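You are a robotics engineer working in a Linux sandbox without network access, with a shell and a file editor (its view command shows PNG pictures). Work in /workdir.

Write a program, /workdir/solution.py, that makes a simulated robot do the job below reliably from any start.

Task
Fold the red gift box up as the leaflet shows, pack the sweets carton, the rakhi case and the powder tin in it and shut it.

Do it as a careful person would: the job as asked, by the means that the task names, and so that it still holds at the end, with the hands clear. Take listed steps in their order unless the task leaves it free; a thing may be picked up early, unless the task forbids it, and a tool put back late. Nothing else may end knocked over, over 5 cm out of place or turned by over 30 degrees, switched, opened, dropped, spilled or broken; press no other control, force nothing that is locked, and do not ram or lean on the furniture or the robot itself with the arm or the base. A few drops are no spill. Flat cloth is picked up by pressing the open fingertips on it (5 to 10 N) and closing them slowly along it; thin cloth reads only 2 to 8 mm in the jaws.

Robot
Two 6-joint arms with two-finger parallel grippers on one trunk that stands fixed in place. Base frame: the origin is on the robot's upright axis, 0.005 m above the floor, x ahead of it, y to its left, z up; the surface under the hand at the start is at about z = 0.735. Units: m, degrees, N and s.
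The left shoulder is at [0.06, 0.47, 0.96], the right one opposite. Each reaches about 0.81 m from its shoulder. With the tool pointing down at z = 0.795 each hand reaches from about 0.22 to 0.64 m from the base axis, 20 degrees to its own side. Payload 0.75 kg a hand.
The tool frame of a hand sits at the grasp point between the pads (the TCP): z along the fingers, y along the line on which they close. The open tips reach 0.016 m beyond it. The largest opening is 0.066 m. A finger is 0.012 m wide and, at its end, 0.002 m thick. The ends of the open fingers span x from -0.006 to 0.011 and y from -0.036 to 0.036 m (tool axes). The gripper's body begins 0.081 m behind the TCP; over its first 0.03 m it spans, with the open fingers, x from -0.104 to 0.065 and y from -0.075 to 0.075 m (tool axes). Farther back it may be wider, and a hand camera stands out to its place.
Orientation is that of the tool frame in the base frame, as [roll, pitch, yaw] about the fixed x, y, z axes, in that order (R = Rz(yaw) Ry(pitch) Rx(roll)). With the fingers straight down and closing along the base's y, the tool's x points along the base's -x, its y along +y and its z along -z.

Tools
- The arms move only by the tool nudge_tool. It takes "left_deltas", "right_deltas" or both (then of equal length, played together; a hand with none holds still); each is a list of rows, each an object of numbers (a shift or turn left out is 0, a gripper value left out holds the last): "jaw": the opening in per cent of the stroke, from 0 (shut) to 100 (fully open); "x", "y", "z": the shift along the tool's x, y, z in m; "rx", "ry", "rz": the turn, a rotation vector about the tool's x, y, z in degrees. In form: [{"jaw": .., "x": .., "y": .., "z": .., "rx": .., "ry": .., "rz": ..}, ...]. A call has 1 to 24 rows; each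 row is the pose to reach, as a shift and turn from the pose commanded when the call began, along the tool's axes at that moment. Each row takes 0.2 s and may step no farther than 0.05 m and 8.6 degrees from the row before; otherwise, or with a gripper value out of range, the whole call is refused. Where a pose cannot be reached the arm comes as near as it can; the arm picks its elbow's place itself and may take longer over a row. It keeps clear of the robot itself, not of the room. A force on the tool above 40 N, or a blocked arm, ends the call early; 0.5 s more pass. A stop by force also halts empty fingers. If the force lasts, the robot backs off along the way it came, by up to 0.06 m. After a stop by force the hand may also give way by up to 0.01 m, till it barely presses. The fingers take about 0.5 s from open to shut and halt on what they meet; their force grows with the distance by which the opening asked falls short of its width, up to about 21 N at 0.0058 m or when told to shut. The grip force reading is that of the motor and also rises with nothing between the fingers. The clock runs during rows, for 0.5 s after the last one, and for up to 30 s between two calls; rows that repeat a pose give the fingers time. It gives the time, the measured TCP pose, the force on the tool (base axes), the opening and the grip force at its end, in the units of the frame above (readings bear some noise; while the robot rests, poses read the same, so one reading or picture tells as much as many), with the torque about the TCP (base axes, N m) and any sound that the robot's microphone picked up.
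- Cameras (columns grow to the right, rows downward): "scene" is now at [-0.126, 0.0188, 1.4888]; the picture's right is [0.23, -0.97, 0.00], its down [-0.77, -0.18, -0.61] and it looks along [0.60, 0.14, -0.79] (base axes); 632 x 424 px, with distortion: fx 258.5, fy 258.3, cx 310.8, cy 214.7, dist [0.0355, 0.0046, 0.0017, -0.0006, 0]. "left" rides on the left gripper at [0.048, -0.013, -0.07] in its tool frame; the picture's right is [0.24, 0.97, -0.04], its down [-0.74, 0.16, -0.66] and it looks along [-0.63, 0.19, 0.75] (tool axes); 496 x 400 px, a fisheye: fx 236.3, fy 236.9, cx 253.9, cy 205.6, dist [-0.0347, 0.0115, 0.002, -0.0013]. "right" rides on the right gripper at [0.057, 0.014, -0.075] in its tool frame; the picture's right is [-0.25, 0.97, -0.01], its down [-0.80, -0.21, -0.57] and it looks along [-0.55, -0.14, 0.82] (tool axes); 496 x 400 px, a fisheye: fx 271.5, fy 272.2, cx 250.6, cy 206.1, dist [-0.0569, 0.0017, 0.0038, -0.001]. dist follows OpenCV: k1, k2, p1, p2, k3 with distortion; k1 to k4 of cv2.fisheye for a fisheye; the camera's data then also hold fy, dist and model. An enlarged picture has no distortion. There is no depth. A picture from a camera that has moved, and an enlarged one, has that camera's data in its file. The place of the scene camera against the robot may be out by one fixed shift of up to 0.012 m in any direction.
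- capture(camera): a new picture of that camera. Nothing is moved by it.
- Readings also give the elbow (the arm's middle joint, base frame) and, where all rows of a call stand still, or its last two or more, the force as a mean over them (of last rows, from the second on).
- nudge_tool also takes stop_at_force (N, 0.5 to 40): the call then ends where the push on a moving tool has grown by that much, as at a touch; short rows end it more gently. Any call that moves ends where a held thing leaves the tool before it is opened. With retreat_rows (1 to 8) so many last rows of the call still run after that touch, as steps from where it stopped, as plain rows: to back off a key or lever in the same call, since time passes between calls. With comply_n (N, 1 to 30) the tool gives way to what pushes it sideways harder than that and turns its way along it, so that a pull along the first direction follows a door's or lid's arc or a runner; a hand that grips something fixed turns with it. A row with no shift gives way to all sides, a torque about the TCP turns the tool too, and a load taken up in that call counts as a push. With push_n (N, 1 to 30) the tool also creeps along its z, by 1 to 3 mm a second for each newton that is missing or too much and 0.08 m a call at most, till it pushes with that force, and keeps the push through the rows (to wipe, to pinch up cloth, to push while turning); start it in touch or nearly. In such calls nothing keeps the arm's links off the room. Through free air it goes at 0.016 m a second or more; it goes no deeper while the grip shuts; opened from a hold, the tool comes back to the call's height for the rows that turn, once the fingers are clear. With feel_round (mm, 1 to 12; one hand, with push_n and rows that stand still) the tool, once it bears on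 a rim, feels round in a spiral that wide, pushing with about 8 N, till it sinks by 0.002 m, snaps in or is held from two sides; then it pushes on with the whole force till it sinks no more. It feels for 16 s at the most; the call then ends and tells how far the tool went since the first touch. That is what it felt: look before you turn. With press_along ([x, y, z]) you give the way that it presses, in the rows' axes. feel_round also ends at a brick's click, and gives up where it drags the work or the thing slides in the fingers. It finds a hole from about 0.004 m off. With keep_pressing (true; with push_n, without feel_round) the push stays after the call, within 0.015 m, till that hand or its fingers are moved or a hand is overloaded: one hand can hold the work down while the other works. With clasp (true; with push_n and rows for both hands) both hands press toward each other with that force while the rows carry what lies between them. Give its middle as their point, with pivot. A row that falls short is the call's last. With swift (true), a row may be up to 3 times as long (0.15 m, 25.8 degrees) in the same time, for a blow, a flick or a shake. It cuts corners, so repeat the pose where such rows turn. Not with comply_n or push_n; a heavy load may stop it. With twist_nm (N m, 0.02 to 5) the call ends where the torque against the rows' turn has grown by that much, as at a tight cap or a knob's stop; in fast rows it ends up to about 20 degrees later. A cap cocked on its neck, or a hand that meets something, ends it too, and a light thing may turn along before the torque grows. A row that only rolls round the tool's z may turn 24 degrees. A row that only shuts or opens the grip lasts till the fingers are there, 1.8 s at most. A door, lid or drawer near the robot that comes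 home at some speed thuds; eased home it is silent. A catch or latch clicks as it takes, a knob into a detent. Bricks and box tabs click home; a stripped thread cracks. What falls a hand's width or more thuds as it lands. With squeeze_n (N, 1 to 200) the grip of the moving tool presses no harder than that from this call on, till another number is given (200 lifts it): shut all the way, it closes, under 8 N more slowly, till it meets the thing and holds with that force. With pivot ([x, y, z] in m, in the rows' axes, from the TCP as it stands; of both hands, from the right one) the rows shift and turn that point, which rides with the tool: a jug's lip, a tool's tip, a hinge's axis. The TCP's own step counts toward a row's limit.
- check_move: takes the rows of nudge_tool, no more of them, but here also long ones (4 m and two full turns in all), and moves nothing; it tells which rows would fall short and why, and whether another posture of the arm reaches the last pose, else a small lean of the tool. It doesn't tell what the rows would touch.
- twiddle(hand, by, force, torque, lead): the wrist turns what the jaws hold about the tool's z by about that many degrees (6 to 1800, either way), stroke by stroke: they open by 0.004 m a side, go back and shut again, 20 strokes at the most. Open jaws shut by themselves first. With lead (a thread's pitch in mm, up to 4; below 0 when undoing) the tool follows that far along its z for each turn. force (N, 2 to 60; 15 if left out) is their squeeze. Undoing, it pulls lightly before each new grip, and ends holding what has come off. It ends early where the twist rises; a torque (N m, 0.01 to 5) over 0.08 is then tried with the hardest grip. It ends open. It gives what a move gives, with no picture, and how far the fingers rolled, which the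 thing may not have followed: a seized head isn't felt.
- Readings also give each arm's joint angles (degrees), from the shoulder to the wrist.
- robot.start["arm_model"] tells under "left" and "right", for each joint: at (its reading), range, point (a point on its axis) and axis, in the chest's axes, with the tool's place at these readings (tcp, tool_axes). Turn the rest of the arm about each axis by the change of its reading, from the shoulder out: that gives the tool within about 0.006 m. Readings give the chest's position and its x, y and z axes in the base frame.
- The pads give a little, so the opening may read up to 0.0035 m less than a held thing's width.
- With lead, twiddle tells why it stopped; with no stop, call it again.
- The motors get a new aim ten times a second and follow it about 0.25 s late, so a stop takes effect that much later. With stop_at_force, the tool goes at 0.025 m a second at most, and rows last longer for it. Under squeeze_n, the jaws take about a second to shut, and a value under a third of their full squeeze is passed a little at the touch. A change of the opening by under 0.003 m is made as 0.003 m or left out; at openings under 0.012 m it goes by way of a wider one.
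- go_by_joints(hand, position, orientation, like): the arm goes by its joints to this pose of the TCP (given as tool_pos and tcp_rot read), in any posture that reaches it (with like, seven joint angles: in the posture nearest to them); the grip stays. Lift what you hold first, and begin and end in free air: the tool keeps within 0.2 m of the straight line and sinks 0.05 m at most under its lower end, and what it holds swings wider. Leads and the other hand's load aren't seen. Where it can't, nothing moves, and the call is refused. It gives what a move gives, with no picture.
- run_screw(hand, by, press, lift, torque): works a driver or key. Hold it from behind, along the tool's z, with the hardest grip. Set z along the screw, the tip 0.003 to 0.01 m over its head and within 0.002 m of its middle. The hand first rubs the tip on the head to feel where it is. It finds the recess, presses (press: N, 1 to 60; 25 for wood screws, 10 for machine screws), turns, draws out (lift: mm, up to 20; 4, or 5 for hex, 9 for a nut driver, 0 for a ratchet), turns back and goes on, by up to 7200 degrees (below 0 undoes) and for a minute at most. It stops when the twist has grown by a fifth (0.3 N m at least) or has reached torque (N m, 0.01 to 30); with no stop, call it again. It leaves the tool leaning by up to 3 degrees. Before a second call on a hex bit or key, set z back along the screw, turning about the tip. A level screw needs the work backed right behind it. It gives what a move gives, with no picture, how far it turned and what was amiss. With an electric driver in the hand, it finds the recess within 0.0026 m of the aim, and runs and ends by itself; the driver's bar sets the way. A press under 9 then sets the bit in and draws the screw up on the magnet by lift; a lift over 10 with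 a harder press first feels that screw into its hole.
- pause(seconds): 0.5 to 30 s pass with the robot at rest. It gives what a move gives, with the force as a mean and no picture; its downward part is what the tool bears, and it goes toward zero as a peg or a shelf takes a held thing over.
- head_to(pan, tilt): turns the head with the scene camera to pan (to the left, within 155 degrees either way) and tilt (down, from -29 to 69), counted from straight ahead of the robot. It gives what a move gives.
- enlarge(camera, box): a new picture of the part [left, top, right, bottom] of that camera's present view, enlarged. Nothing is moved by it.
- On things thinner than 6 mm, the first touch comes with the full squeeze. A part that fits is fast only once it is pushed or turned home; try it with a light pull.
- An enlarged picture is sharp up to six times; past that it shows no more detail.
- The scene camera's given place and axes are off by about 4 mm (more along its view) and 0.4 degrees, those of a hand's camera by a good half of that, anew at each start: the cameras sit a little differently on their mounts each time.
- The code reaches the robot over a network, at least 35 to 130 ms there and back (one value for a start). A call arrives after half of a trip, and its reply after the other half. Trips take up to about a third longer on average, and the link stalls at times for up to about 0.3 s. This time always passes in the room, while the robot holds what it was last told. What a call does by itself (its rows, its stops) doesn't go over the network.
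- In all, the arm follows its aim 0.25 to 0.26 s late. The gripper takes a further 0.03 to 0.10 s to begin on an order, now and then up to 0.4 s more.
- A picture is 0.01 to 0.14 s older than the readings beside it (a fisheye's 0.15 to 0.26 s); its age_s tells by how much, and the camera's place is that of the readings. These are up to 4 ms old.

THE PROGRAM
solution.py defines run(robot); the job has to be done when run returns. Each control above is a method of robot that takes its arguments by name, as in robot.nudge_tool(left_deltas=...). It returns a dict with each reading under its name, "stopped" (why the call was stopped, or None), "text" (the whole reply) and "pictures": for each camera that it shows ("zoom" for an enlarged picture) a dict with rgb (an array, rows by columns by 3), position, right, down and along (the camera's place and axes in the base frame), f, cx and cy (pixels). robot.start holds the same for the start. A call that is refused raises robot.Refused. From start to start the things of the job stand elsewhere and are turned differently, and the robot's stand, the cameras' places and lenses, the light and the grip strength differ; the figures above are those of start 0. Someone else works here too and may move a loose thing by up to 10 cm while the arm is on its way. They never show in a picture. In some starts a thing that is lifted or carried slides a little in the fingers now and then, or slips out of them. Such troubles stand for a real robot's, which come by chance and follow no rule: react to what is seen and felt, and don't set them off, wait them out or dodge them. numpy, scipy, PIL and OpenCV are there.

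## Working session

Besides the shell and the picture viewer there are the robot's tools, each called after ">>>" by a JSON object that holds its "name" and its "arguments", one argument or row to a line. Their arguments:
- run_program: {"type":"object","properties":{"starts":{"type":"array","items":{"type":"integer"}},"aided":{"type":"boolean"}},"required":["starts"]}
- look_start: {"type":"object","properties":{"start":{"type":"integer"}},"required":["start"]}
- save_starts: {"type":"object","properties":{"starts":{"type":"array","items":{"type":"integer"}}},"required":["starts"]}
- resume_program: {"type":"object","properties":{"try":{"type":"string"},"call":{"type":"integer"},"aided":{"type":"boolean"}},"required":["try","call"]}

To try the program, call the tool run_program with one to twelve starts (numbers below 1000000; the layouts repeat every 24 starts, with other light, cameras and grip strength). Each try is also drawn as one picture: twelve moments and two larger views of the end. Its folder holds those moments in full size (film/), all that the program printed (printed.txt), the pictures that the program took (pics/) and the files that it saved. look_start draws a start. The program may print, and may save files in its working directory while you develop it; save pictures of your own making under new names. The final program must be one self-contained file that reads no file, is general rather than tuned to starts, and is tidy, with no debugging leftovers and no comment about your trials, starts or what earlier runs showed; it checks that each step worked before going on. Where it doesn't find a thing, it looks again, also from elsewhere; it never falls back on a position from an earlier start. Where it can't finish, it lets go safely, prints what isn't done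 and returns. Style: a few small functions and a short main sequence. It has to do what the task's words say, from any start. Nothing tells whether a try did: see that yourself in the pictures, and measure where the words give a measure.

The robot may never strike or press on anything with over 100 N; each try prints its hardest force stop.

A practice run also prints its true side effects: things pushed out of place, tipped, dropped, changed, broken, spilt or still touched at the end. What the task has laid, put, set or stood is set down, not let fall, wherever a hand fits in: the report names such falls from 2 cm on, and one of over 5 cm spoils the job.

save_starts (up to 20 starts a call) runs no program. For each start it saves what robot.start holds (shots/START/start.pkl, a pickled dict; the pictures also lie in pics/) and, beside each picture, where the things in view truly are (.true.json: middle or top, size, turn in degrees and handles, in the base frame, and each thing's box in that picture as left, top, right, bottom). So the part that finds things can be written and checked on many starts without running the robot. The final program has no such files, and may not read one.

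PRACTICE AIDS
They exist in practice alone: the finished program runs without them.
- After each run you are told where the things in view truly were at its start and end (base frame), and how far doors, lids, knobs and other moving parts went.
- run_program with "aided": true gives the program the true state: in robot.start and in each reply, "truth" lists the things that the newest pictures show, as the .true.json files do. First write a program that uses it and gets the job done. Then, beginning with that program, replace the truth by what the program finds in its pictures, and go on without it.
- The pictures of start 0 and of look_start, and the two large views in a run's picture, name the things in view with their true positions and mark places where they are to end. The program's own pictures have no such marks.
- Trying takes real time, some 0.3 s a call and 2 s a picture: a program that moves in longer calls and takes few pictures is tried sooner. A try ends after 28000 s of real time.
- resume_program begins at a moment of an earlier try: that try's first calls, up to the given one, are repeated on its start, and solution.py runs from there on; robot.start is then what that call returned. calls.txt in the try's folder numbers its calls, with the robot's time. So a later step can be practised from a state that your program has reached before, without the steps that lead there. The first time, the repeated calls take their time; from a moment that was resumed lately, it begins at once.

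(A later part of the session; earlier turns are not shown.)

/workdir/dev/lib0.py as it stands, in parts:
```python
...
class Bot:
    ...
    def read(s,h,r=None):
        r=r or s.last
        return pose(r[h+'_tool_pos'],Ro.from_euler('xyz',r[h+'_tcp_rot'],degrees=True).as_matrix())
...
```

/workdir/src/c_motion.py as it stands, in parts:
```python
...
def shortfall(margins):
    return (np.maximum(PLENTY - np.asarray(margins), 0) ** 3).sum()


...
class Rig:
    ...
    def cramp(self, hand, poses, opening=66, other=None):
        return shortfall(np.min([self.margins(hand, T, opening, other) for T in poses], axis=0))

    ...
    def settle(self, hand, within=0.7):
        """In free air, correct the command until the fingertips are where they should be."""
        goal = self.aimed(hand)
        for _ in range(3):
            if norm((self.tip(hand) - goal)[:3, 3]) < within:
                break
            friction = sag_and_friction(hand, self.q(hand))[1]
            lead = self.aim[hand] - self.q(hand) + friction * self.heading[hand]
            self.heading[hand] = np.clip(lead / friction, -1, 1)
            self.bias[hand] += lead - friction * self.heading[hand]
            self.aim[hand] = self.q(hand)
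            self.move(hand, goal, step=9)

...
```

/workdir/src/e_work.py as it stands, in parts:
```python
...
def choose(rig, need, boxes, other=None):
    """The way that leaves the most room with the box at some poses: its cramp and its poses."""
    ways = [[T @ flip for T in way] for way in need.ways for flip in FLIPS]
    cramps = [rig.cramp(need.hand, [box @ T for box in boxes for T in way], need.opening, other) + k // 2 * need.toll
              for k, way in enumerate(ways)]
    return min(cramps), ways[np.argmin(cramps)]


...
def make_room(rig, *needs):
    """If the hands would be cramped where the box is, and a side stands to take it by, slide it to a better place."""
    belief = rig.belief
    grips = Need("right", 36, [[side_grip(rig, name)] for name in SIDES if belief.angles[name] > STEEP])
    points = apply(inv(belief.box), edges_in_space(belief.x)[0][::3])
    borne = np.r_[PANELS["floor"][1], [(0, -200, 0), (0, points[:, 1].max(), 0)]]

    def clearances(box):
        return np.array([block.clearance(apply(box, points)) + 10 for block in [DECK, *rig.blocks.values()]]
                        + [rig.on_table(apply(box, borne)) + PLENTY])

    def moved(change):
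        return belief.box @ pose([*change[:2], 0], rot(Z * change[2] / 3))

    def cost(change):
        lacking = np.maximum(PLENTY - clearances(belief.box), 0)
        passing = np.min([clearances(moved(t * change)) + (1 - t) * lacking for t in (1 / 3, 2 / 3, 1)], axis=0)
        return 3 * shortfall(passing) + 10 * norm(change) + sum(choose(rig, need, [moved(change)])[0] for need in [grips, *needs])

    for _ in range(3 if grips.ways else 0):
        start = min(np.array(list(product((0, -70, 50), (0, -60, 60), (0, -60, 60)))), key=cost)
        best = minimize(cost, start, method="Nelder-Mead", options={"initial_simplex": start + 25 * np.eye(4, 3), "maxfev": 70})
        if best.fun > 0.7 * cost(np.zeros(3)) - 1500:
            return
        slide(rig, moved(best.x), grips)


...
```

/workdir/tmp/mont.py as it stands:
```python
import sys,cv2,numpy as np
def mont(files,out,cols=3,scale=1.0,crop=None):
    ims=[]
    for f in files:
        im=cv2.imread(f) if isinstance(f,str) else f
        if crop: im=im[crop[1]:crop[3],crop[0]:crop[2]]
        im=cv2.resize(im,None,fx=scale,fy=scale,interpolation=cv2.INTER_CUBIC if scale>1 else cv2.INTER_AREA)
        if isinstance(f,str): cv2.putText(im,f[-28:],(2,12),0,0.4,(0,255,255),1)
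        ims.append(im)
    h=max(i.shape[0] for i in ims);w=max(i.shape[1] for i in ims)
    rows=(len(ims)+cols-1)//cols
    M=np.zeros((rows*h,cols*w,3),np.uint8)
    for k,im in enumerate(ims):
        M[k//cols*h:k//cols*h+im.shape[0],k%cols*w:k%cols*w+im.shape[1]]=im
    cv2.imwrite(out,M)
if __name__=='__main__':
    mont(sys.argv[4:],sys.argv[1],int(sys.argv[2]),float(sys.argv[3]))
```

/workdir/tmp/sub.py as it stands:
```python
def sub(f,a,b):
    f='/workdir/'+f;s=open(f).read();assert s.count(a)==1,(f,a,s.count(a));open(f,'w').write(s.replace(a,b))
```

```bash
cd /workdir && cat tmp/sub.py; cat tmp/plan.py | head -40; cat tmp/data.py; ls tmp/*.png | head -50
```

```text
def sub(f,a,b):
    f='/workdir/'+f;s=open(f).read();assert s.count(a)==1,(f,a,s.count(a));open(f,'w').write(s.replace(a,b))
__name__='x';exec(open('/workdir/dev/fake.py').read())
def canvas(): return np.full((270,450,3),255,np.uint8)
P=lambda p:np.int32(np.c_[(450-np.atleast_2d(p)[:,1])*.37,(780-np.atleast_2d(p)[:,0])*.37])
def draw(im,x,B,col=(0,0,255),only=False):
    if not only:
        for n,b in B.items(): cv2.polylines(im,[P(b.footprint()[[0,1,3,2]])],1,(90,90,90))
        cv2.line(im,tuple(P([186,450,0])[0]),tuple(P([186,-800,0])[0]),(0,0,0))
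        h=cv2.convexHull(np.float32(np.r_[edges_in_space(x)[0],B['board'].footprint(),B['leaflet'].footprint()][:,:2]))[:,0];cv2.polylines(im,[P(h)],1,(0,200,0))
        for hd,r in(('right',585),('left',585),('left',760)): cv2.circle(im,tuple(P(SHOULDER[hd])[0]),int(r*.37),(255,180,120))
    for n,T in panel_frames(box_pose(x),dict(zip(CREASES,x[FOLDS]))).items(): cv2.polylines(im,[P(apply(T,PANELS[n][1]))],1,col)
if sys.argv[0].endswith('plan.py'):
  ims=[]
  for s in range(12):
    x,B=layout(s);im=canvas();draw(im,x,B);cv2.putText(im,str(s),(5,20),0,.7,(0,0,0),2);im[:,-1]=0;im[-1]=0;ims.append(im)
  cv2.imwrite('/workdir/tmp/o.png',np.vstack([np.hstack(ims[i:i+3]) for i in range(0,12,3)]))
import glob,os
os.chdir('/workdir/tmp')
exec(''.join(open(f).read() for f in sorted(glob.glob('/workdir/src/*.py'))))
import pickle,time,sys
from mont import mont
np.set_printoptions(precision=1,suppress=True,linewidth=200)
log=print
def lv(run,n):
    d=pickle.load(open(glob.glob('/workdir/runs/%s/v%03d.pkl'%(run,n))[0],'rb'));d['data']['rgb']=cv2.imdecode(d['data']['rgb'],1)
    v=View(d['camera'],d['data'],d['q'],d['openings']);v.truth={t['name']:t for t in d['truth']};v.x=d['x'];v.cov=d['cov'].astype(float);v.n=n;return v
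def allv(run): return [lv(run,int(os.path.basename(f)[1:-4])) for f in sorted(glob.glob('/workdir/runs/%s/v*.pkl'%run))]
RUNS={s:'%s_start%d'%('050' if s in(0,9) else '051',s) for s in range(12)}
def bgr(v): return np.ascontiguousarray(v.data['rgb'][...,::-1])
def overlay(x,v):
    im=bgr(v);i,px,n,o=visible_edges(x,v)
    for p,k in zip(px,o): cv2.circle(im,(int(round(p[0])),int(round(p[1]))),1,(255,0,0) if k else (0,255,0),-1)
    return im
import json
def TRUE(s):
    T={}
    for f in glob.glob('/workdir/shots/%d/pics/*.true.json'%s): T.update({t['name']:t for t in json.load(open(f))['things']})
    return T
tmp/a.png
tmp/m.png
tmp/m2.png
tmp/o.png
tmp/t.png
```

```bash
cd /workdir && python3 tmp/plan.py
```

```text
(no output)
```

View /workdir/tmp/o.png

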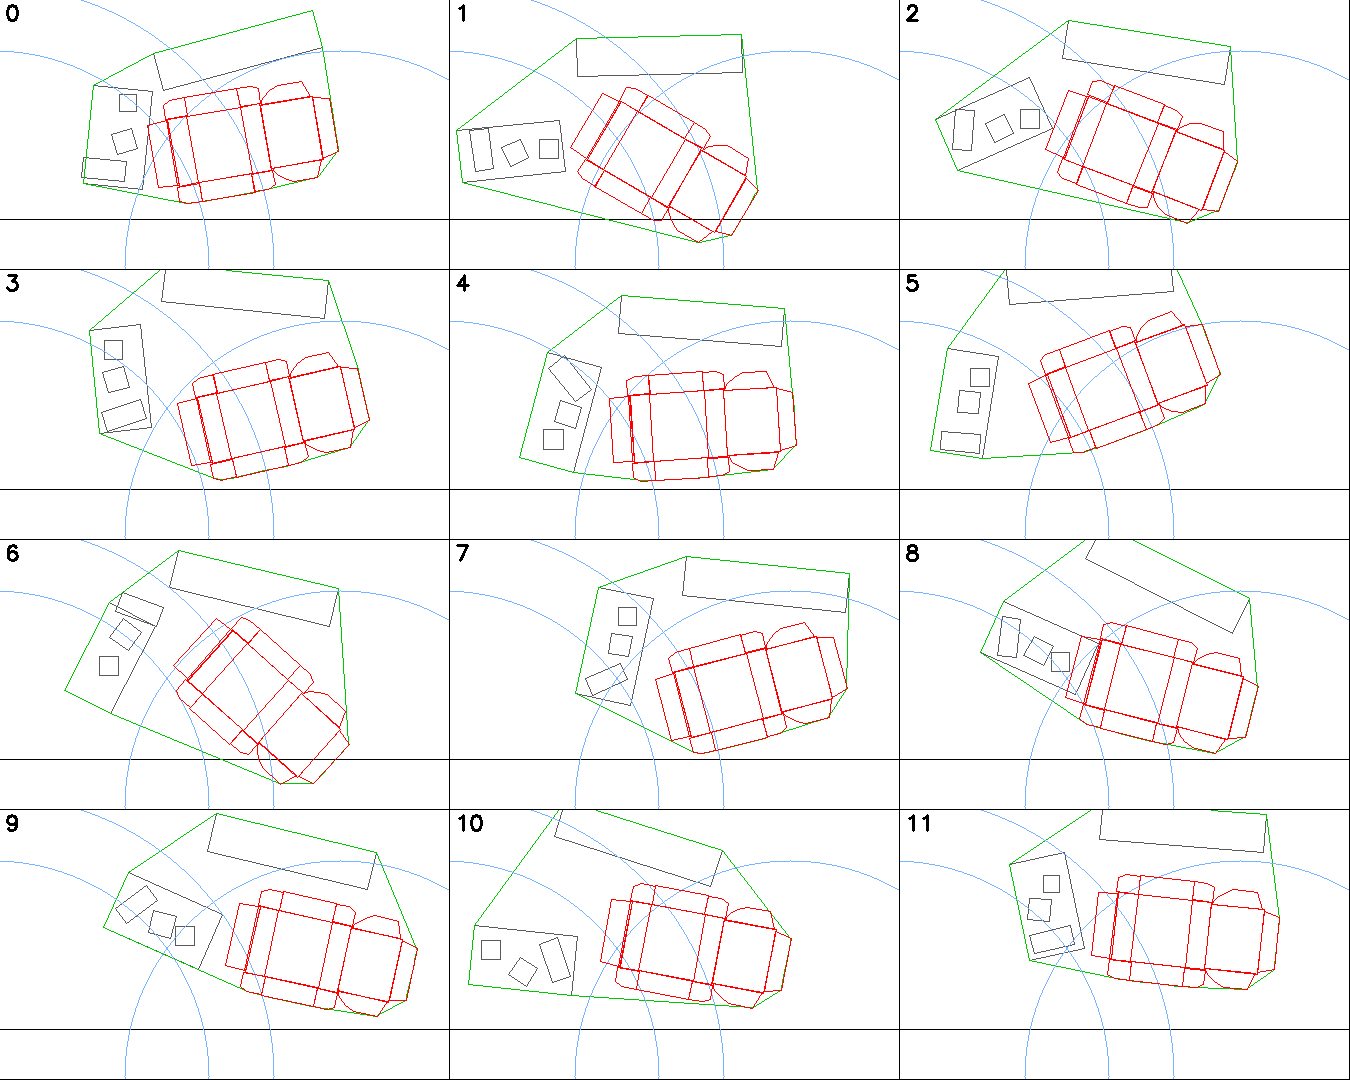

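```bash
cd /workdir && python3 - <<'E'
exec(open('tmp/sub.py').read())
sub('src/e_work.py','''    borne = np.r_[PANELS["floor"][1], [(0, -200, 0), (0, points[:, 1].max(), 0)]]''','''    borne = np.r_[0.85 * PANELS["floor"][1], [(0, -150, 0), (0, points[:, 1].max(), 0)]]''')
sub('src/e_work.py','''        return 3 * shortfall(passing) + 10 * norm(change) + sum(choose(rig, need, [moved(change)])[0] for need in [grips, *needs])
''','''        sliding = 3 * shortfall(passing) + 10 * norm(change) + choose(rig, grips, [belief.box, moved(change)])[0]
        return sliding + cramp(moved(change))
''')
sub('src/e_work.py','''    def cost(change):
        lacking''','''    def cramp(box):
        return sum(choose(rig, need, [box])[0] for need in needs)

    def cost(change):
        lacking''')
sub('src/e_work.py','''    for _ in range(3 if grips.ways else 0):
        start =''','''    for _ in range(3):
        worthwhile = 0.7 * cramp(belief.box) - 1500
        if not grips.ways or worthwhile < choose(rig, grips, [belief.box])[0]:
            return
        start =''')
sub('src/e_work.py','''        if best.fun > 0.7 * cost(np.zeros(3)) - 1500:''','''        if best.fun > worthwhile:''')
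E
time ./dry "0 3 5 6" "7 8 9 11"
```

```text
0 [388 -143 10] bring_in_left>[380 -202 2] lock_front>[392 -206 -10] raise_back>[431 -188 -8] (s2) rton:l0[300 -20] (s0) rton:r0 (r2) case:l0[280 -20] (r0) case:r0 (p4) tin:l0[280 20] (p1) tin:r0 t=838 cpu=16
 l BOX turn_ears/park/travel 0
3 [375 -228 13] raise_sides>[377 -205 0] lock_front>[386 -208 -10] raise_back>[423 -190 -9] (s2) rton:l0[300 -40] (s0) rton:r0 (r2) case:l0[300 -40] (r0) case:r0 (p6) tin:l12[280 -40] (p3) tin:r12 t=828 cpu=17
 l BOX turn_ears/park/travel 0
5 [457 -98 20] raise_sides>[438 -139 21] raise_sides>[422 -156 6] bring_in_left>[434 -217 30] lock_front>[461 -180 28] turn_ears>[464 -194 22] raise_back>[450 -212 -11] (s2) rton:l0[320 -20] (s0) rton:r0 (r2) case:l0[320 -20] (r0) case:r0 (p5) tin:l0[320 0] (p2) tin:r12 t=888 cpu=26
 r q1 turn_ears/bend/crease -4; r q1 bend/crease/grip -4; r q1 bend/crease/withdraw -34; r q2lo bend/approach/travel -10; r arm turn_ears/bend/crease -6; l q4 lock_front/raise_front/take_inner_wall -14
6 [383 -213 -42] bring_in_left>[392 -216 -10] raise_back>[306 -275 8] (s2714) (r8) case:l12[280 -20] (s2714) (r5) case:r25 (s2738) (p11) tin:l0[280 -40] (s2738) (p8) tin:r12 (s2738) DRAW (s28) rton:l25[280 -40] (s24) rton:r12 tuck>[319 -279 -10] t=852 cpu=25
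 r q4 calibrate/travel -9; l q4 pack/draw_nearer/draw_nearer -26; l q4 find_again/park/travel -18
7 [367 -302 15] raise_sides>[376 -256 -11] bring_in_left>[365 -255 0] lock_front>[374 -253 -10] turn_ears>[363 -244 -4] raise_back>[415 -174 -6] (s4) rton:r25[420 -180] (s0) rton:r0 (r2) case:r25 (p8) tin:r40[400 -20] (p1) tin:r0 t=848 cpu=20
 r q4 calibrate/travel -8; r deck raise_sides/rock_side -6; r arm turn_ears/bend/crease -5; l BOX turn_ears/park/travel 0
8 [392 -196 -14] raise_back>[334 -288 3] (s3) rton:l12[340 -80] (s0) rton:r0 (r3) case:l12[320 -60] (r0) case:r0 (p6) tin:r12 tuck>[340 -287 -6] t=787 cpu=13
 
9 [403 -357 -12] raise_sides>[419 -334 -24] bring_in_left>[356 -324 5] lock_front>[372 -256 -10] turn_ears>[373 -254 -8] raise_back>[365 -277 4] (s4217) (r2) case:r25 (s86) (p3) tin:r12 (s20) rton:l12[440 0] (s17) rton:r12 tuck>[367 -272 -1] t=845 cpu=25
 r q4 calibrate/travel -7; r arm turn_ears/bend/crease -21
11 [453 -258 -6] bring_in_left>[414 -252 0] bring_in_left>[397 -243 6] lock_front>[405 -240 -7] turn_ears>[399 -242 -5] raise_back>[409 -167 -5] (s4) rton:r25[400 -160] (s0) rton:r0 (r3) case:l12[440 0] (r0) case:r12 (p6) tin:l40[440 0] (p2) tin:r12 t=884 cpu=22
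 r arm turn_ears/bend/crease -7
real	1m24.475s
user	2m43.591s
sys	0m0.838s
```

```bash
cd /workdir && sed -i "s/^TRACE=.*/TRACE={'tuck':('back','lid','flap','far wing','near wing')}/" dev/e1.py && ./rs - 99 2 && sed -n '/^def make_room/,/^def ramp/p' src/e_work.py
```

```text
def make_room(rig, *needs):
    """If the hands would be cramped where the box is, and a side stands to take it by, slide it to a better place."""
    belief = rig.belief
    grips = Need("right", 36, [[side_grip(rig, name)] for name in SIDES if belief.angles[name] > STEEP])
    points = apply(inv(belief.box), edges_in_space(belief.x)[0][::3])
    borne = np.r_[0.85 * PANELS["floor"][1], [(0, -150, 0), (0, points[:, 1].max(), 0)]]

    def clearances(box):
        return np.array([block.clearance(apply(box, points)) + 10 for block in [DECK, *rig.blocks.values()]]
                        + [rig.on_table(apply(box, borne)) + PLENTY])

    def moved(change):
        return belief.box @ pose([*change[:2], 0], rot(Z * change[2] / 3))

    def cramp(box):
        return sum(choose(rig, need, [box])[0] for need in needs)

    def cost(change):
        lacking = np.maximum(PLENTY - clearances(belief.box), 0)
        passing = np.min([clearances(moved(t * change)) + (1 - t) * lacking for t in (1 / 3, 2 / 3, 1)], axis=0)
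        sliding = 3 * shortfall(passing) + 10 * norm(change) + choose(rig, grips, [belief.box, moved(change)])[0]
        return sliding + cramp(moved(change))

    for _ in range(3):
        worthwhile = 0.7 * cramp(belief.box) - 1500
        if not grips.ways or worthwhile < choose(rig, grips, [belief.box])[0]:
            return
        start = min(np.array(list(product((0, -70, 50), (0, -60, 60), (0, -60, 60)))), key=cost)
        best = minimize(cost, start, method="Nelder-Mead", options={"initial_simplex": start + 25 * np.eye(4, 3), "maxfev": 70})
        if best.fun > worthwhile:
            return
        slide(rig, moved(best.x), grips)


def ramp(start, end, n=12):
```

>>> {"name": "run_program", "arguments": {
  "starts": [0,2],
  "aided": true
}}

```text
start 0: the program ran to its end; ended at 1180 s after 682 calls; force stops 1, the hardest at 44 N; side effects: none; picture: runs/068_start0/film.png
truly, at the start (base frame, m): red gift box middle [0.392, -0.141, 0.736], turned -170.0 degrees; sweets carton middle [0.325, 0.17, 0.755], turned 86.0 degrees; red gift box inside top [0.392, -0.143, 0.737], turned -170.0 degrees; rakhi case middle [0.399, 0.114, 0.754], turned 105.0 degrees; powder tin middle [0.504, 0.105, 0.755], turned 9.0 degrees; small project board middle [0.41, 0.135, 0.741], turned 84.0 degrees; red gift box back wall middle [0.41, -0.241, 0.736], turned to 0.0 degrees (shut 90.0, open 0.0); red gift box inner wall middle [0.364, 0.013, 0.736], turned to -0.0 degrees (shut 90.0, open 0.0); red gift box lid middle [0.427, -0.336, 0.736], turned to -0.0 degrees (shut 90.0, open 0.0); red gift box wall top middle [0.369, -0.014, 0.736], turned to -0.1 degrees (shut 90.0, open 0.0); red gift box left back ear middle [0.524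, -0.219, 0.736], turned to 0.0 degrees (shut 90.0, open 0.0); red gift box right back ear middle [0.295, -0.26, 0.736], turned to 0.0 degrees (shut 90.0, open 0.0); red gift box front wall middle [0.374, -0.042, 0.736], turned to 0.0 degrees (shut 90.0, open 0.0); red gift box left side middle [0.507, -0.121, 0.736], turned to 0.1 degrees (shut 90.0, open 0.0); red gift box left lid wing middle [0.533, -0.321, 0.736], turned to 0.0 degrees (shut 90.0, open 0.0); red gift box right side middle [0.277, -0.162, 0.736], turned to -0.0 degrees (shut 90.0, open 0.0)
truly, at the end (base frame, m): red gift box middle [0.43, -0.171, 0.736], turned 174.0 degrees; sweets carton middle [0.427, -0.207, 0.747], turned -6.0 degrees; red gift box inside top [0.43, -0.172, 0.737], turned 174.0 degrees; rakhi case middle [0.401, -0.139, 0.746], turned 174.0 degrees; powder tin middle [0.467, -0.151, 0.746], turned 103.0 degrees
truly, parts that move: red gift box back wall turns from 90 (shut) to 0 (open) degrees: 0 at the start, -2.2 to 87.7 on the way, 87.7 at the end; red gift box inner wall turns from 90 (shut) to 0 (open) degrees: -0 at the start, -0 to 125.4 on the way, 86.7 at the end; red gift box lid turns from 90 (shut) to 0 (open) degrees: -0 at the start, -1 to 92.6 on the way, 92.6 at the end; red gift box wall top turns from 90 (shut) to 0 (open) degrees: -0.1 at the start, -4.1 to 93.5 on the way, 92.5 at the end; red gift box left back ear turns from 90 (shut) to 0 (open) degrees: 0 at the start, -13.8 to 142.1 on the way, 89.5 at the end; red gift box right back ear turns from 90 (shut) to 0 (open) degrees: 0 at the start, -16.6 to 141.9 on the way, 87.9 at the end; red gift box front wall turns from 90 (shut) to 0 (open) degrees: 0 at the start, -0.2 to 90.8 on the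 way, 89.5 at the end; red gift box left side turns from 90 (shut) to 0 (open) degrees: 0.1 at the start, 0.1 to 144.5 on the way, 89.4 at the end

start 2: the program ran to its end; ended at 813 s after 454 calls; force stops 0; side effects: none; picture: runs/068_start2/film.png
truly, at the start (base frame, m): red gift box middle [0.39, -0.144, 0.749], turned 159.0 degrees; sweets carton middle [0.426, 0.279, 0.768], turned 176.0 degrees; red gift box inside top [0.39, -0.146, 0.75], turned 159.0 degrees; rakhi case middle [0.433, 0.182, 0.766], turned 115.0 degrees; powder tin middle [0.46, 0.099, 0.766], turned 164.0 degrees; red gift box right side middle [0.281, -0.103, 0.749], turned to -0.0 degrees (shut 90.0, open 0.0); small project board middle [0.445, 0.197, 0.753], turned 24.0 degrees; red gift box right front ear middle [0.317, -0.008, 0.749], turned to -0.0 degrees (shut 90.0, open 0.0); red gift box front wall middle [0.426, -0.05, 0.749], turned to -0.0 degrees (shut 90.0, open 0.0); red gift box wall top middle [0.436, -0.024, 0.749], turned to -0.0 degrees (shut 90.0, open 0.0); red gift box inner wall middle [0.446, 0.002, 0.749], turned to -0.0 degrees (shut 90.0, open 0.0); red gift box right back ear middle [0.246, -0.196, 0.749], turned to 0.0 degrees (shut 90.0, open 0.0); red gift box back wall middle [0.354, -0.238, 0.749], turned to -0.0 degrees (shut 90.0, open 0.0); red gift box left side middle [0.5, -0.186, 0.749], turned to -0.0 degrees (shut 90.0, open 0.0); red gift box left front ear middle [0.536, -0.091, 0.749], turned to -0.0 degrees (shut 90.0, open 0.0); red gift box left back ear middle [0.464, -0.279, 0.749], turned to 0.0 degrees (shut 90.0, open 0.0)
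truly, at the end (base frame, m): red gift box middle [0.432, -0.197, 0.749], turned 169.0 degrees; sweets carton middle [0.306, -0.048, 0.759], turned -178.0 degrees; red gift box inside top [0.432, -0.198, 0.75], turned 169.0 degrees; rakhi case middle [0.433, 0.182, 0.766], turned 115.0 degrees; powder tin middle [0.46, 0.099, 0.766], turned 164.0 degrees; red gift box right front ear middle [0.385, -0.114, 0.775], turned to 89.6 degrees (shut 90.0, open 0.0); red gift box right side middle [0.343, -0.179, 0.775], turned to 89.3 degrees (shut 90.0, open 0.0); red gift box wall top middle [0.446, -0.125, 0.801], turned to 89.3 degrees (shut 90.0, open 0.0); red gift box front wall middle [0.446, -0.123, 0.775], turned to 89.5 degrees (shut 90.0, open 0.0); red gift box right back ear middle [0.356, -0.258, 0.775], turned to 85.8 degrees (shut 90.0, open 0.0); red gift box back wall middle [0.414, -0.291, 0.765], turned to 36.6 degrees (shut 90.0, open 0.0); red gift box left side middle [0.522, -0.214, 0.775], turned to 89.8 degrees (shut 90.0, open 0.0); red gift box right lid wing middle [0.316, -0.329, 0.849], turned to 85.8 degrees (shut 90.0, open 0.0); red gift box left back ear middle [0.48, -0.281, 0.775], turned to 86.5 degrees (shut 90.0, open 0.0); red gift box lid middle [0.401, -0.358, 0.832], turned to 10.7 degrees (shut 90.0, open 0.0); red gift box left lid wing middle [0.491, -0.363, 0.849], turned to 85.9 degrees (shut 90.0, open 0.0)
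truly, parts that move: red gift box right side turns from 90 (shut) to 0 (open) degrees: -0 at the start, -0 to 142.9 on the way, 89.3 at the end; red gift box right front ear turns from 90 (shut) to 0 (open) degrees: -0 at the start, -10.7 to 142.1 on the way, 89.6 at the end; red gift box front wall turns from 90 (shut) to 0 (open) degrees: -0 at the start, -2.3 to 91.5 on the way, 89.5 at the end; red gift box wall top turns from 90 (shut) to 0 (open) degrees: -0 at the start, -4.2 to 90.7 on the way, 89.3 at the end; red gift box inner wall turns from 90 (shut) to 0 (open) degrees: -0 at the start, -0 to 126.5 on the way, 89.9 at the end; red gift box right back ear turns from 90 (shut) to 0 (open) degrees: 0 at the start, -10.6 to 142.5 on the way, 85.8 at the end; red gift box back wall turns from 90 (shut) to 0 (open) degrees: -0 at the start, -2.2 to 40.5 on the way, 36.6 at the end; red gift box left side turns from 90 (shut) to 0 (open) degrees: -0 at the start, -0 to 143.1 on the way, 89.8 at the end
```

```bash
cd /workdir && ./lg 068_start0 | grep -v "^ wait\|peak" | cut -c1-170 | tail -75; echo ======; ./lg 068_start2 | grep -v "^ wait\|peak" | cut -c1-170| tail -32
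```

```text
 grip lock_front r 0 [64.9 70.6 27.1] [64.8 56.6 26.9] w14.0 F21.0 [-3 -2 7]
 366 {front 90, rim 43, inner 121} (401, -203, 736, -10, 0)
 grip lock_front r 18.0 [63.9 74. 27. ] [63.8 55.5 26.8] w18.5 F0.8 [1 1 0]
 368 {front 89, rim 42, inner 115} (400, -201, 736, -10, 0)
 grip lock_front r 0 [62.6 66. 14.3] [62.6 60.7 14.2] w5.3 F13.8 [3 3 5]
 371 {front 90, rim 54, inner 125} (398, -207, 736, -10, 0)
 look 374 0.76 [ 394.9 -208.7 -10. ] (398, -207, 736, -10, 0) front 89/90.5 rim 90/54.4 inner 90/125.1 fs 89/88.1 ffe 90/90.0 nfe 90/90.0
 grip latch r 7 [66.5 77.3 14. ] [66.5 68.2 13.9] w9.1 F11.5 [4 3 0]
 381 {front 90, rim 75, inner 100} (399, -206, 736, -9, 0)
 grip latch r 0 [66.2 76.5 14.4] [66.2 70.9 14.3] w5.6 F16.0 [ 2 3 -1]
 383 {front 90, rim 75, inner 106} (399, -206, 736, -10, 0)
 !! 385 heard click, click
 grip latch r 7.5 [66.1 77.2 14.3] [66.1 69.9 14.2] w7.3 F0.4 [-3 0 -1]
 386 {front 90, rim 94, inner 86} (398, -206, 737, -10, 1)
 grip lock_front r 26 [65.7 85.7 14.2] [65.8 60.2 13.9] w25.5 F0.1 [ 2 2 -1]
 390 {front 90, rim 92, inner 87} (394, -201, 736, -13, 0)
 look 393 0.72 [ 389.9 -202.4 -13. ] (394, -201, 736, -13, 0) front 96/89.5
== saved 393 next step 5 t=668
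 look 397 0.73 [ 390.2 -202.1 -13.2] (394, -201, 736, -13, 0) front 96/89.5
 look 404 0.7 [ 389.9 -203.5 -12.9] (394, -201, 736, -13, 0) front 96/89.5
 grip bend r 0 [ 89.6 -119.9 30.3] [ 91. -119.9 30.3] w1.4 F10.9 [-2 -2 2]
 look 415 0.71 [ 391. -203.2 -12.8] (395, -201, 736, -13, 0) front 96/89.6 fbe 85/83.9
 look 418 0.73 [ 391. -203.1 -12.8] (395, -201, 736, -13, 0) front 96/89.6
 grip bend r 0 [ -91.1 -119.4 31.5] [ -92.5 -119.4 31.4] w1.4 F11.1 [-4 -2 3]
 look 429 0.72 [ 390.9 -202.9 -12.9] (394, -201, 736, -13, 0) front 96/89.6 nbe 84/83.5
== saved 431 next step 6 t=747
 slide [ 425.2 -181.8] -7
 look 434 0.71 [ 389.4 -198. -13. ] (393, -196, 736, -13, 0) front 96/89.5
 grip slide r 0 [91.7 -1.4 25.8] [90.7 -1.4 25.7] w1.0 F21.0 [-1 -1 3]
 look 441 0.74 [ 426.3 -178.6 -7.3] (430, -177, 736, -7, 0) front 96/89.5
 look 445 0.78 [ 426.1 -178.2 -7.2] (430, -177, 736, -7, 0) front 96/89.5
 look 455 0.76 [ 424.6 -178.2 -7. ] (430, -173, 759, -7, 18) front 96/89.5
 grip raise_back r 0 [ -0.1 -280. 97.5] [ -0.1 -280.8 96.4] w1.4 F12.9 [-2 2 3]
 look 469 0.72 [ 426.3 -176.4 -6.6] (430, -175, 736, -6, 0) front 96/89.5 back 37/? lid 18/18.1 flap 3/3.0
 look 472 0.7 [ 426.3 -176.6 -6.7] (430, -175, 736, -6, 0) front 96/89.5
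 grip bend r 0 [ 123.1 -176.2 121.9] [ 123.2 -177.4 121.1] w1.4 F11.5 [13 0 0]
 look 483 0.72 [ 426.8 -176.4 -6.4] (431, -175, 736, -6, 0) front 96/89.5 lid 15/16.5 flap 3/-2.3 fwing 86/84.6
 look 486 0.71 [ 426.8 -176.3 -6.4] (431, -175, 736, -6, 0) front 96/89.5 flap 3/-2.3
 grip bend r 0 [-119.7 -180.8 119.7] [-119.7 -182. 118.9] w1.4 F11.2 [-3 1 0]
 look 497 0.75 [ 427.5 -176.1 -5.6] (431, -174, 736, -6, 0) front 96/89.5 lid 18/16.9 flap 3/-3.4 nwing 88/85.9
 look 500 0.71 [ 427.5 -176.1 -5.6] (431, -174, 736, -6, 0) front 96/89.5 flap 3/-3.4
 grip bend r 0 [ 19.9 -216.3 171.6] [ 19.9 -217.4 170.9] w1.4 F11.2 [ 0 -1 4]
 look 510 0.78 [ 427.6 -176.1 -5.6] (432, -174, 736, -5, 0) front 96/89.5 back 34/? flap 63/61.0
== saved 512 next step 7 t=913
 look 513 0.55 [ 426.2 -173.5 -6.2] (430, -172, 736, -5, 0) 
 grip move_gift l 0 [-169.6 328.1 9.6] [-116.5 330.1 9.4] w53.2 F5.7 [ 1 -2 3]
 look 533 0.55 [ 426.2 -173.6 -6.3] (430, -172, 736, -5, 0) 
 grip move_gift r 0 [-164.3 134.1 1. ] [-123.2 100.4 1.4] w53.2 F5.6 [1 0 4]
 look 552 0.56 [ 426.2 -173.2 -5.7] (430, -172, 736, -5, 0) front 96/89.5
 look 554 0.56 [ 426. -173.3 -6.3] (430, -172, 736, -5, 0) front 96/89.5
 grip move_gift l 0 [-74.3 307.9 10.4] [-54.4 256.3 9.8] w55.3 F6.0 [-3 2 3]
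 look 576 0.59 [ 426.2 -173.1 -6.1] (430, -172, 736, -5, 0) 
 grip move_gift r 0 [-182.8 134.3 0.5] [-139.2 100.4 0.7] w55.3 F6.2 [-1 -2 4]
 look 597 0.57 [ 426.2 -173.2 -5.9] (430, -172, 736, -5, 0) front 96/89.5 lid 21/17.3
 look 599 0.55 [ 426.1 -173. -6.3] (430, -172, 736, -5, 0) front 96/89.5 lid 21/17.3
 grip move_gift l 0 [ 45.5 263.8 8.1] [ 40.4 307.6 8.5] w44.1 F4.7 [-10 8 4]
 look 625 0.58 [ 426.2 -172.9 -6.2] (430, -172, 736, -5, 0) lid 21/17.3
 grip move_gift r 0 [-188.2 190.2 0.4] [-153.5 162.5 0.5] w44.4 F5.5 [-4 -5 5]
 look 647 0.54 [ 426.3 -173.1 -5.9] (430, -172, 736, -5, 0) front 96/89.5 lid 22/17.3
== saved 648 next step 8 t=1125
 look 652 0.54 [ 426.2 -173. -6. ] (430, -172, 736, -5, 0) lid 22/17.3
 look 656 0.55 [ 425.9 -175.6 -5.9] (430, -172, 736, -5, 0) front 96/89.5 lid 22/17.3
 . r [ 48.2 -218. 194.6] [ 47.8 -255.5 150.1] w58.1 F0.0 [ 1 -1 4]
 660 {lid 17, flap 61, fwing 85, nwing 86} (430, -172, 736, -5, 0)
 . r [49.4 64.9 87.5] [49.1 8.8 72.5] w58.1 F0.3 [10 8 -3]
 664 {lid 81, flap 94, fwing 88, nwing 88} (430, -172, 736, -6, 0)
 . l [-107.4 128.3 101.2] [-107.4 128.3 101.2] w0.0 F16.5 [ 6 -12 -4]
 666 {back 87, lid 81, flap 94, fwing 88} (430, -171, 736, -6, 0)
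 . r [49.8 70. 53.4] [49.7 11.9 53.3] w58.1 F0.0 [-11 -9 3]
 668 {back 88, lid 93, flap 87, fwing 88} (430, -171, 736, -6, 0)
 . r [ 49.9 70. 142.9] [ 49.9 11.9 142.8] w58.1 F0.1 [ 2 1 -6]
 670 {lid 93, flap 87, fwing 88, nwing 88} (430, -171, 736, -6, 0)
 look 674 0.68 [ 426. -173.2 -5.6] (430, -171, 736, -6, 0) front 96/89.5 back 87/87.7 lid 92/92.6 flap 89/87.2 fbe 89/89.5 nbe 89/?
== saved 676 next step 9 t=1169
 682 end {} (430, -171, 736, -6, 0)
======
 look 333 0.68 [ 432.7 -203. -11.5] (433, -202, 749, -11, 0) front 96/89.5
 look 337 0.75 [ 432.3 -203.2 -11.4] (433, -202, 749, -11, 0) front 96/89.5
 look 346 0.63 [ 431.1 -202.5 -11.1] (433, -198, 771, -11, 17) front 96/89.5
 grip raise_back r 0 [ -0.7 -280.2 88.8] [ -0.7 -280.9 87.8] w1.2 F11.4 [-1 1 2]
 look 360 0.73 [ 432.2 -201.2 -11.3] (432, -200, 749, -11, 0) front 96/89.5 back 39/40.5 lid 12/10.9 flap 7/6.7
 look 363 0.7 [ 432.1 -201.2 -11.3] (432, -200, 749, -11, 0) front 96/89.5
 grip bend r 0 [ 119.9 -179.6 117.3] [ 120. -180.6 116.6] w1.2 F10.7 [-4 0 0]
 look 374 0.7 [ 431.4 -201.1 -11.9] (431, -200, 749, -12, 0) front 96/89.5 flap 7/-2.1 fwing 90/85.9
 look 377 0.62 [ 431.3 -201.1 -12. ] (431, -200, 749, -12, 0) front 96/89.5 flap 7/-2.1
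 grip bend r 0 [-122.6 -183.7 113.1] [-122.6 -184.3 112.6] w0.8 F28.1 [ 0 -2 0]
 look 388 0.71 [ 431. -201.3 -12. ] (431, -200, 749, -12, 0) front 96/89.6 flap 7/-8.4 nwing 88/85.8
 look 391 0.68 [ 431. -201.3 -12. ] (431, -200, 749, -12, 0) front 96/89.6 flap 7/-8.4
 grip bend r 0 [ 19. -226.1 160.1] [ 19. -227.1 159.5] w1.2 F15.5 [ 3 -1 2]
 look 401 0.69 [ 431.2 -201.1 -11.9] (431, -200, 749, -12, 0) front 96/89.5 back 36/? flap 63/61.0
== saved 403 next step 7 t=736
 look 404 0.54 [ 431.7 -197.9 -12.2] (432, -197, 749, -11, 0) 
 grip move_gift l 0 [-107.5 490.6 10.9] [-101.2 439.8 10.8] w51.2 F7.1 [ 4 -2 5]
 look 424 0.53 [ 431.7 -197.7 -12.1] (432, -197, 749, -11, 0) 
 grip move_gift r 0 [-167.3 150.5 1.6] [-155.3 100.7 1.8] w51.2 F6.9 [-4 -7 4]
 !! 435 stopped in row 5 (right hand) the held thing left the tool; the commanded pose is now the measured one
 grip move_gift r 0 [-149.7 120.1 68. ] [-147.4 109.9 68. ] w10.4 F0.1 [0 1 0]
MISHAP stopped in row 5 (right hand) the held thing left the tool; the commanded pose is now the measured one [pack, move_gift, carry, move, send2, send0, send]
== saved 436 mishap t=788
 grip let_go r 0.0 [-148.7 114.7 68. ] [-148.7 114.7 68. ] w0.0 F16.3 [-2 -3 -1]
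 look 442 0.51 [ 431.6 -197.6 -12.1] (432, -197, 749, -11, 0) 
 look 443 0.53 [ 431.7 -197.8 -12.1] (432, -197, 749, -11, 0) 
 grip move_gift r 0 [-166.9 152. 3. ] [-154.2 102.4 2.8] w51.2 F6.8 [0 1 4]
 !! 452 stopped in row 8 (right hand) the held thing left the tool; the commanded pose is now the measured one
 grip move_gift r 0 [-107.6 78.1 71.5] [-106.6 72.2 71.5] w6.0 F0.1 [-2 -3 0]
MISHAP stopped in row 8 (right hand) the held thing left the tool; the commanded pose is now the measured one [pack, move_gift, carry, move, send2, send0, send]
== saved 453 mishap t=813
 454 end {front 90, rim 89, inner 90, back 37, fs 90, ffe 90, fbe 86, ns 89, nfe 90, nbe 86, nwing 86} (432, -197, 749, -11, 0)
```

View /workdir/runs/068_start0/film.png

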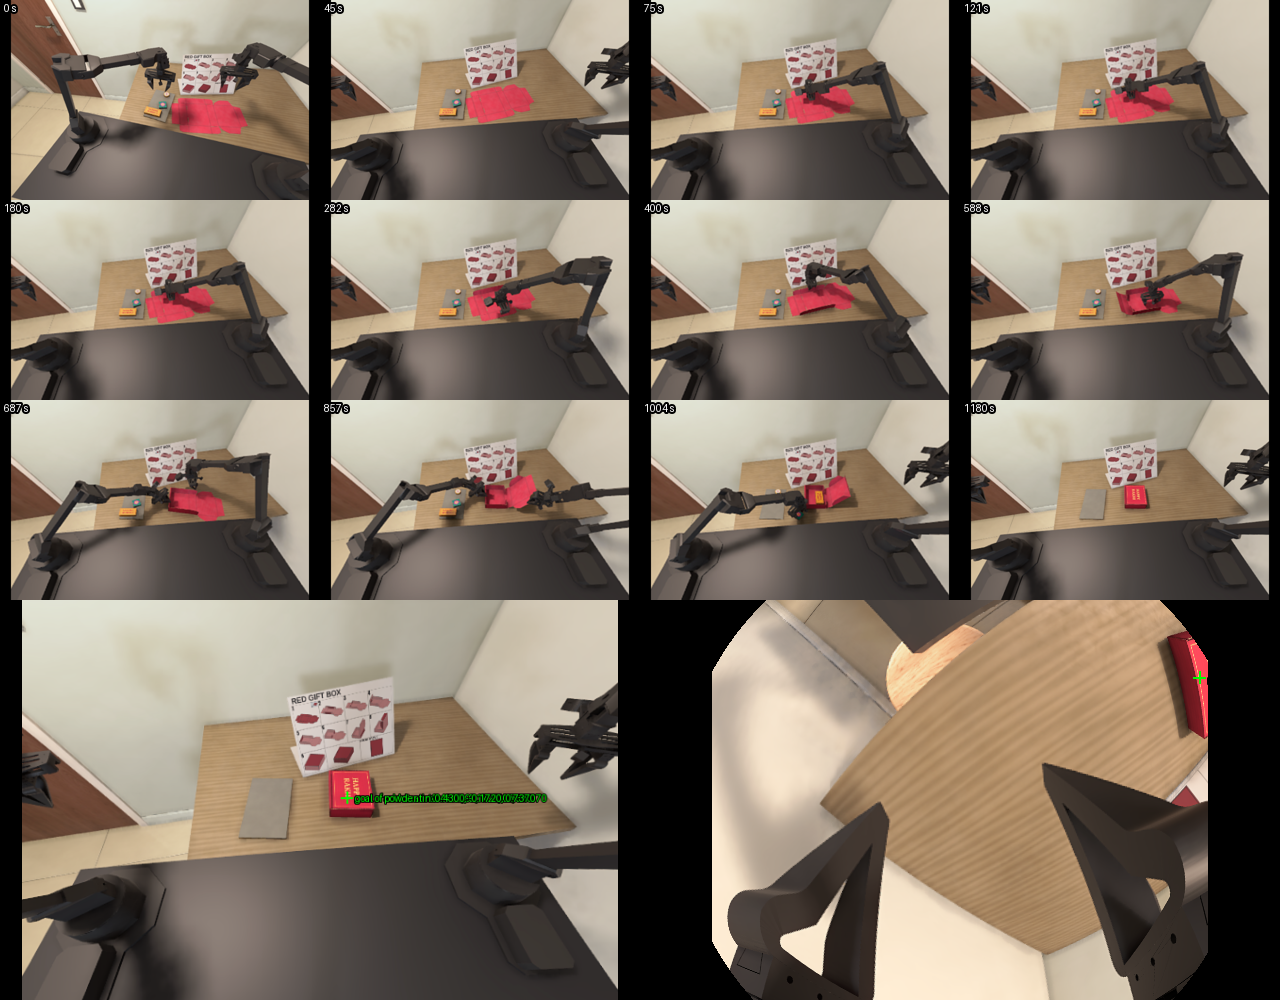

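```bash
cd /workdir && ./lg 068_start0 | grep -v "^ wait\|peak" | cut -c1-190 | head -56 | grep -v "^ look [0-9]* [0-9.]* \[[^]]*\] ([^)]*) $"; echo =====;./lg 068_start2 | grep -v "^ wait\|peak" | cut -c1-170| head -64 | grep -v "^ look [0-9]* [0-9.]* \[[^]]*\] ([^)]*) $"; sed -n '431,437p;449,453p' runs/068_start2/calls.txt | cut -c1-200
```

```text
== saved 32 next step 1 t=45
 !! 47 right hand out of reach, approached as fas the arm can row 1 (row 1 the arm cant take that pose from this posture; short by 0.0 m and 3.0 degrees)
 look 52 0.94 [ 376.1 -145.1 6.4] (379, -142, 736, 7, 0) fs 12/11.7
 !! 59 stopped in row 4 (right hand) the force on the tool passed its limit at 44 N (the readings are from after the stop); the commanded pose is now the measured one
MISHAP stopped in row 4 (right hand) the force on the tool passed its limit at 44 N (the readings are from after the stop); the commanded pose is now the measured one [rock_s, follow, move, 
== saved 59 mishap t=91
 look 71 0.15 0.94 [ 393. -145.3 10.5] (396, -142, 736, 11, 0) fs 8/7.3
 look 88 0.94 [ 386.9 -144.9 8.9] (390, -141, 736, 9, 0) fs 29/27.0
 look 105 0.8 [ 383.7 -144.5 8. ] (387, -141, 736, 8, 0) fs 42/41.1
 look 118 0.76 [ 384.1 -144.5 8.2] (387, -141, 736, 8, 0) fs 56/55.7
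 !! 125 stopped in row 17 (right hand) the held thing left the tool; the commanded pose is now the measured one
MISHAP stopped in row 17 (right hand) the held thing left the tool; the commanded pose is now the measured one [rock_s, follow, move, send2, send0, send]
== saved 125 mishap t=196
 !! 126 stopped (right hand) the held thing left the tool; the commanded pose is now the measured one
 look 137 0.31 0.81 [ 335. -146.3 7.4] (338, -143, 736, 8, 0) fs 76/74.6
MISHAP the box was moved [raise_ss, approach, require]
== saved 137 mishap t=211
 look 163 0.85 [ 332.3 -148.8 7.5] (335, -146, 736, 8, 0) fs 85/84.2
 slide [ 401.1 -163.2] 11
 grip slide r 0 [94.1 0.2 24.9] [93.1 0.2 25. ] w1.0 F20.8 [0 0 4]
 look 194 0.88 [ 405.1 -161.9 10.6] (408, -158, 736, 11, 0) ns 16/20.1
 look 210 0.74 [ 405.5 -161.4 10.7] (408, -158, 736, 11, 0) ns 38/37.6
 look 225 0.8 [ 405.3 -162. 10.7] (408, -158, 736, 11, 0) ns 54/53.1
 look 238 0.78 [ 405.8 -161.1 10.8] (409, -158, 736, 11, 0) ns 87/85.3
== saved 238 next step 2 t=391
 slide [ 381.7 -207.2] 5
 grip slide r 0 [92.6 0.6 22.9] [91.6 0.6 23. ] w1.0 F20.7 [-6 -4 3]
== saved 268 next step 3 t=448
 grip bend r 0 [ 96. 121.8 32.2] [ 94.6 121.8 32.3] w1.4 F11.3 [5 3 4]
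 look 290 0.74 [ 384.6 -205.7 5.3] (388, -204, 736, 5, 0) ffe 86/83.7
 grip bend r 0 [-92.5 120.4 32.9] [-91.1 120.4 33. ] w1.4 F11.0 [ 0 -2 3]
 look 305 0.74 [ 384. -205.8 5.3] (388, -204, 736, 5, 0) nfe 84/83.7
== saved 307 next step 4 t=525
 grip take_inner_wall r 0 [-94.4 -20.2 23.9] [-93.4 -20.2 24. ] w1.0 F20.5 [0 0 6]
 grip take_inner_wall l 0 [-24.4 156.3 78.3] [-23.8 155.6 79.4] w1.4 F13.1 [ 2 -2 -6]
 look 321 0.85 [ 384.7 -196.6 6.8] (389, -194, 736, 7, 0) rim 2/14.7 inner 45/31.3
 look 324 0.82 [ 384.7 -196.6 6.9] (388, -194, 736, 7, 0) rim 2/14.2 inner 45/32.2
 look 337 0.82 [ 382.9 -195.3 7.6] (388, -193, 736, 8, 0) front 35/35.1 inner 18/17.1
 slide [ 398.6 -200. ] -10
 grip slide r 0 [92.6 0.8 24.2] [91.6 0.8 24.3] w1.0 F20.8 [0 0 5]
=====
== saved 32 next step 1 t=45
 look 51 0.61 [ 386.8 -145.1 -21.1] (389, -146, 749, -21, 0) fs 33/20.1
 look 67 0.75 [ 385.4 -145.1 -21.4] (387, -146, 749, -21, 0) fs 38/37.1
 look 83 0.69 [ 383.2 -146.1 -21.5] (385, -147, 749, -21, 0) fs 53/52.8
 look 97 0.81 [ 380.8 -147.6 -21.7] (382, -148, 749, -22, 0) fs 86/84.0
 look 115 0.96 [ 378.5 -146.9 -21.5] (380, -148, 749, -21, 0) ns 11/13.8
 look 129 0.79 [ 377.5 -147.2 -21.4] (379, -148, 749, -21, 0) ns 34/33.8
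 look 141 0.85 [ 376.9 -147.4 -21.2] (379, -148, 749, -21, 0) ns 52/50.2
 look 156 0.79 [ 375.7 -148.3 -21.1] (377, -149, 749, -21, 0) ns 85/84.0
== saved 156 next step 2 t=254
 slide [ 375.7 -192.9] -11
 grip slide r 0 [92.4 0.2 24.4] [93.2 0.2 24.3] w0.8 F28.3 [-6 -4 2]
== saved 186 next step 3 t=312
 grip bend r 0 [ 94.5 118.6 32.5] [ 93.7 118.6 32.5] w0.8 F27.8 [-11 -9 3]
 look 208 0.81 [ 377.3 -194.9 -10.7] (378, -194, 749, -10, 0) ffe 86/84.3
 grip bend r 0 [-93.5 120.3 32.8] [-92.3 120.3 32.9] w1.2 F15.7 [-4 -8 3]
 look 223 0.67 [ 377.5 -194.8 -10.8] (378, -194, 749, -10, 0) nfe 85/83.9
== saved 224 next step 4 t=390
 grip take_inner_wall r 0 [-93.8 -19.8 24.7] [-93. -19.8 24.8] w0.8 F27.8 [3 4 8]
 grip take_inner_wall l 0 [-29.4 154.7 76.7] [-28.9 154.1 77.6] w1.2 F14.7 [ 4 -4 -2]
 look 238 0.56 [ 380.3 -188.3 -9.1] (382, -187, 751, -9, 1) rim 2/14.8 inner 45/28.0
 look 241 0.69 [ 380. -188.2 -9.1] (382, -187, 750, -9, 1) rim 2/14.8 inner 45/28.4
 look 253 0.77 [ 378.6 -185.6 -8. ] (380, -185, 749, -8, 0) front 36/34.9 inner 16/15.5
 grip lock_front r 0 [63.2 71.5 27. ] [63. 55.5 26.9] w16.0 F19.4 [4 3 5]
 265 {front 90, rim 39, inner 120} (377, -187, 749, -8, 0)
 grip lock_front r 20.0 [62.7 73.8 26.6] [62.6 53.4 26.5] w20.4 F0.9 [2 2 5]
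 267 {front 90, rim 36, inner 116} (378, -185, 749, -8, 0)
 grip lock_front r 0 [61.8 65.3 13.9] [61.8 60.1 13.9] w5.2 F26.9 [-5 -3 5]
 270 {front 90, rim 53, inner 126} (376, -193, 750, -8, 0)
 look 273 0.78 [ 375.5 -193.7 -8.4] (376, -193, 750, -8, 0) front 89/90.5 rim 90/53.6 inner 90/125.9 fs 89/88.0 ffe 90/90.0 ns 89/88.0 nfe 90/90.0
 !! 279 heard click, click
 grip latch r 7 [63.3 75. 13. ] [63.3 68.2 13. ] w6.8 F1.5 [3 3 4]
 280 {front 90, rim 90, inner 90} (375, -193, 752, -9, 2)
 grip lock_front r 26 [60.8 83.4 10.6] [60.8 57.4 10.8] w26.0 F0.0 [-5 -3 2]
 283 {front 90, rim 88, inner 91} (371, -188, 749, -11, 0)
 look 286 0.69 [ 371. -188.8 -11.8] (371, -188, 749, -11, 0) front 96/89.5
== saved 286 next step 5 t=490
 look 290 0.7 [ 370.9 -188.9 -11.8] (371, -188, 749, -11, 0) front 96/89.5
 look 297 0.71 [ 370.6 -189.2 -11.7] (371, -188, 749, -11, 0) front 96/90.1
 grip bend r 0 [ 89.9 -119.4 29.4] [ 90.7 -119.4 29.4] w0.8 F28.1 [4 1 6]
 look 308 0.72 [ 370.8 -189.3 -12. ] (371, -188, 749, -12, 0) front 96/90.1 fs 93/89.6 fbe 83/84.6
 look 311 0.7 [ 370.9 -189.2 -11.8] (371, -188, 749, -12, 0) front 96/90.1
 grip bend r 0 [ -90.9 -118.9 30.2] [ -92.1 -118.9 30.2] w1.2 F15.6 [0 0 2]
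 look 322 0.61 [ 370.5 -189.3 -12.1] (371, -188, 749, -12, 0) front 96/90.1 nbe 84/84.1
== saved 323 next step 6 t=568
 slide [ 435.2 -205.1] -11
 look 326 0.63 [ 370.4 -184.4 -11.8] (370, -184, 749, -11, 0) front 96/89.5
 grip slide r 0 [88.8 -1.7 22.2] [88. -1.7 22.2] w0.8 F27.7 [-3 -2 2]
 look 333 0.68 [ 432.7 -203. -11.5] (433, -202, 749, -11, 0) front 96/89.5
 look 337 0.75 [ 432.3 -203.2 -11.4] (433, -202, 749, -11, 0) front 96/89.5
 look 346 0.63 [ 431.1 -202.5 -11.1] (433, -198, 771, -11, 17) front 96/89.5
 grip raise_back r 0 [ -0.7 -280.2 88.8] [ -0.7 -280.9 87.8] w1.2 F11.4 [-1 1 2]
 look 360 0.73 [ 432.2 -201.2 -11.3] (432, -200, 749, -11, 0) front 96/89.5 back 39/40.5 lid 12/10.9 flap 7/6.7
 look 363 0.7 [ 432.1 -201.2 -11.3] (432, -200, 749, -11, 0) front 96/89.5
 grip bend r 0 [ 119.9 -179.6 117.3] [ 120. -180.6 116.6] w1.2 F10.7 [-4 0 0]
431 780.1 s nudge_tool
432 780.2 s capture
433 781.9 s nudge_tool
434 784.0 s nudge_tool
435 786.4 s nudge_tool
436 787.6 s nudge_tool
437 788.5 s go_by_joints
449 805.1 s capture
450 806.6 s nudge_tool
451 808.8 s nudge_tool
452 812.0 s nudge_tool
453 813.2 s nudge_tool
```

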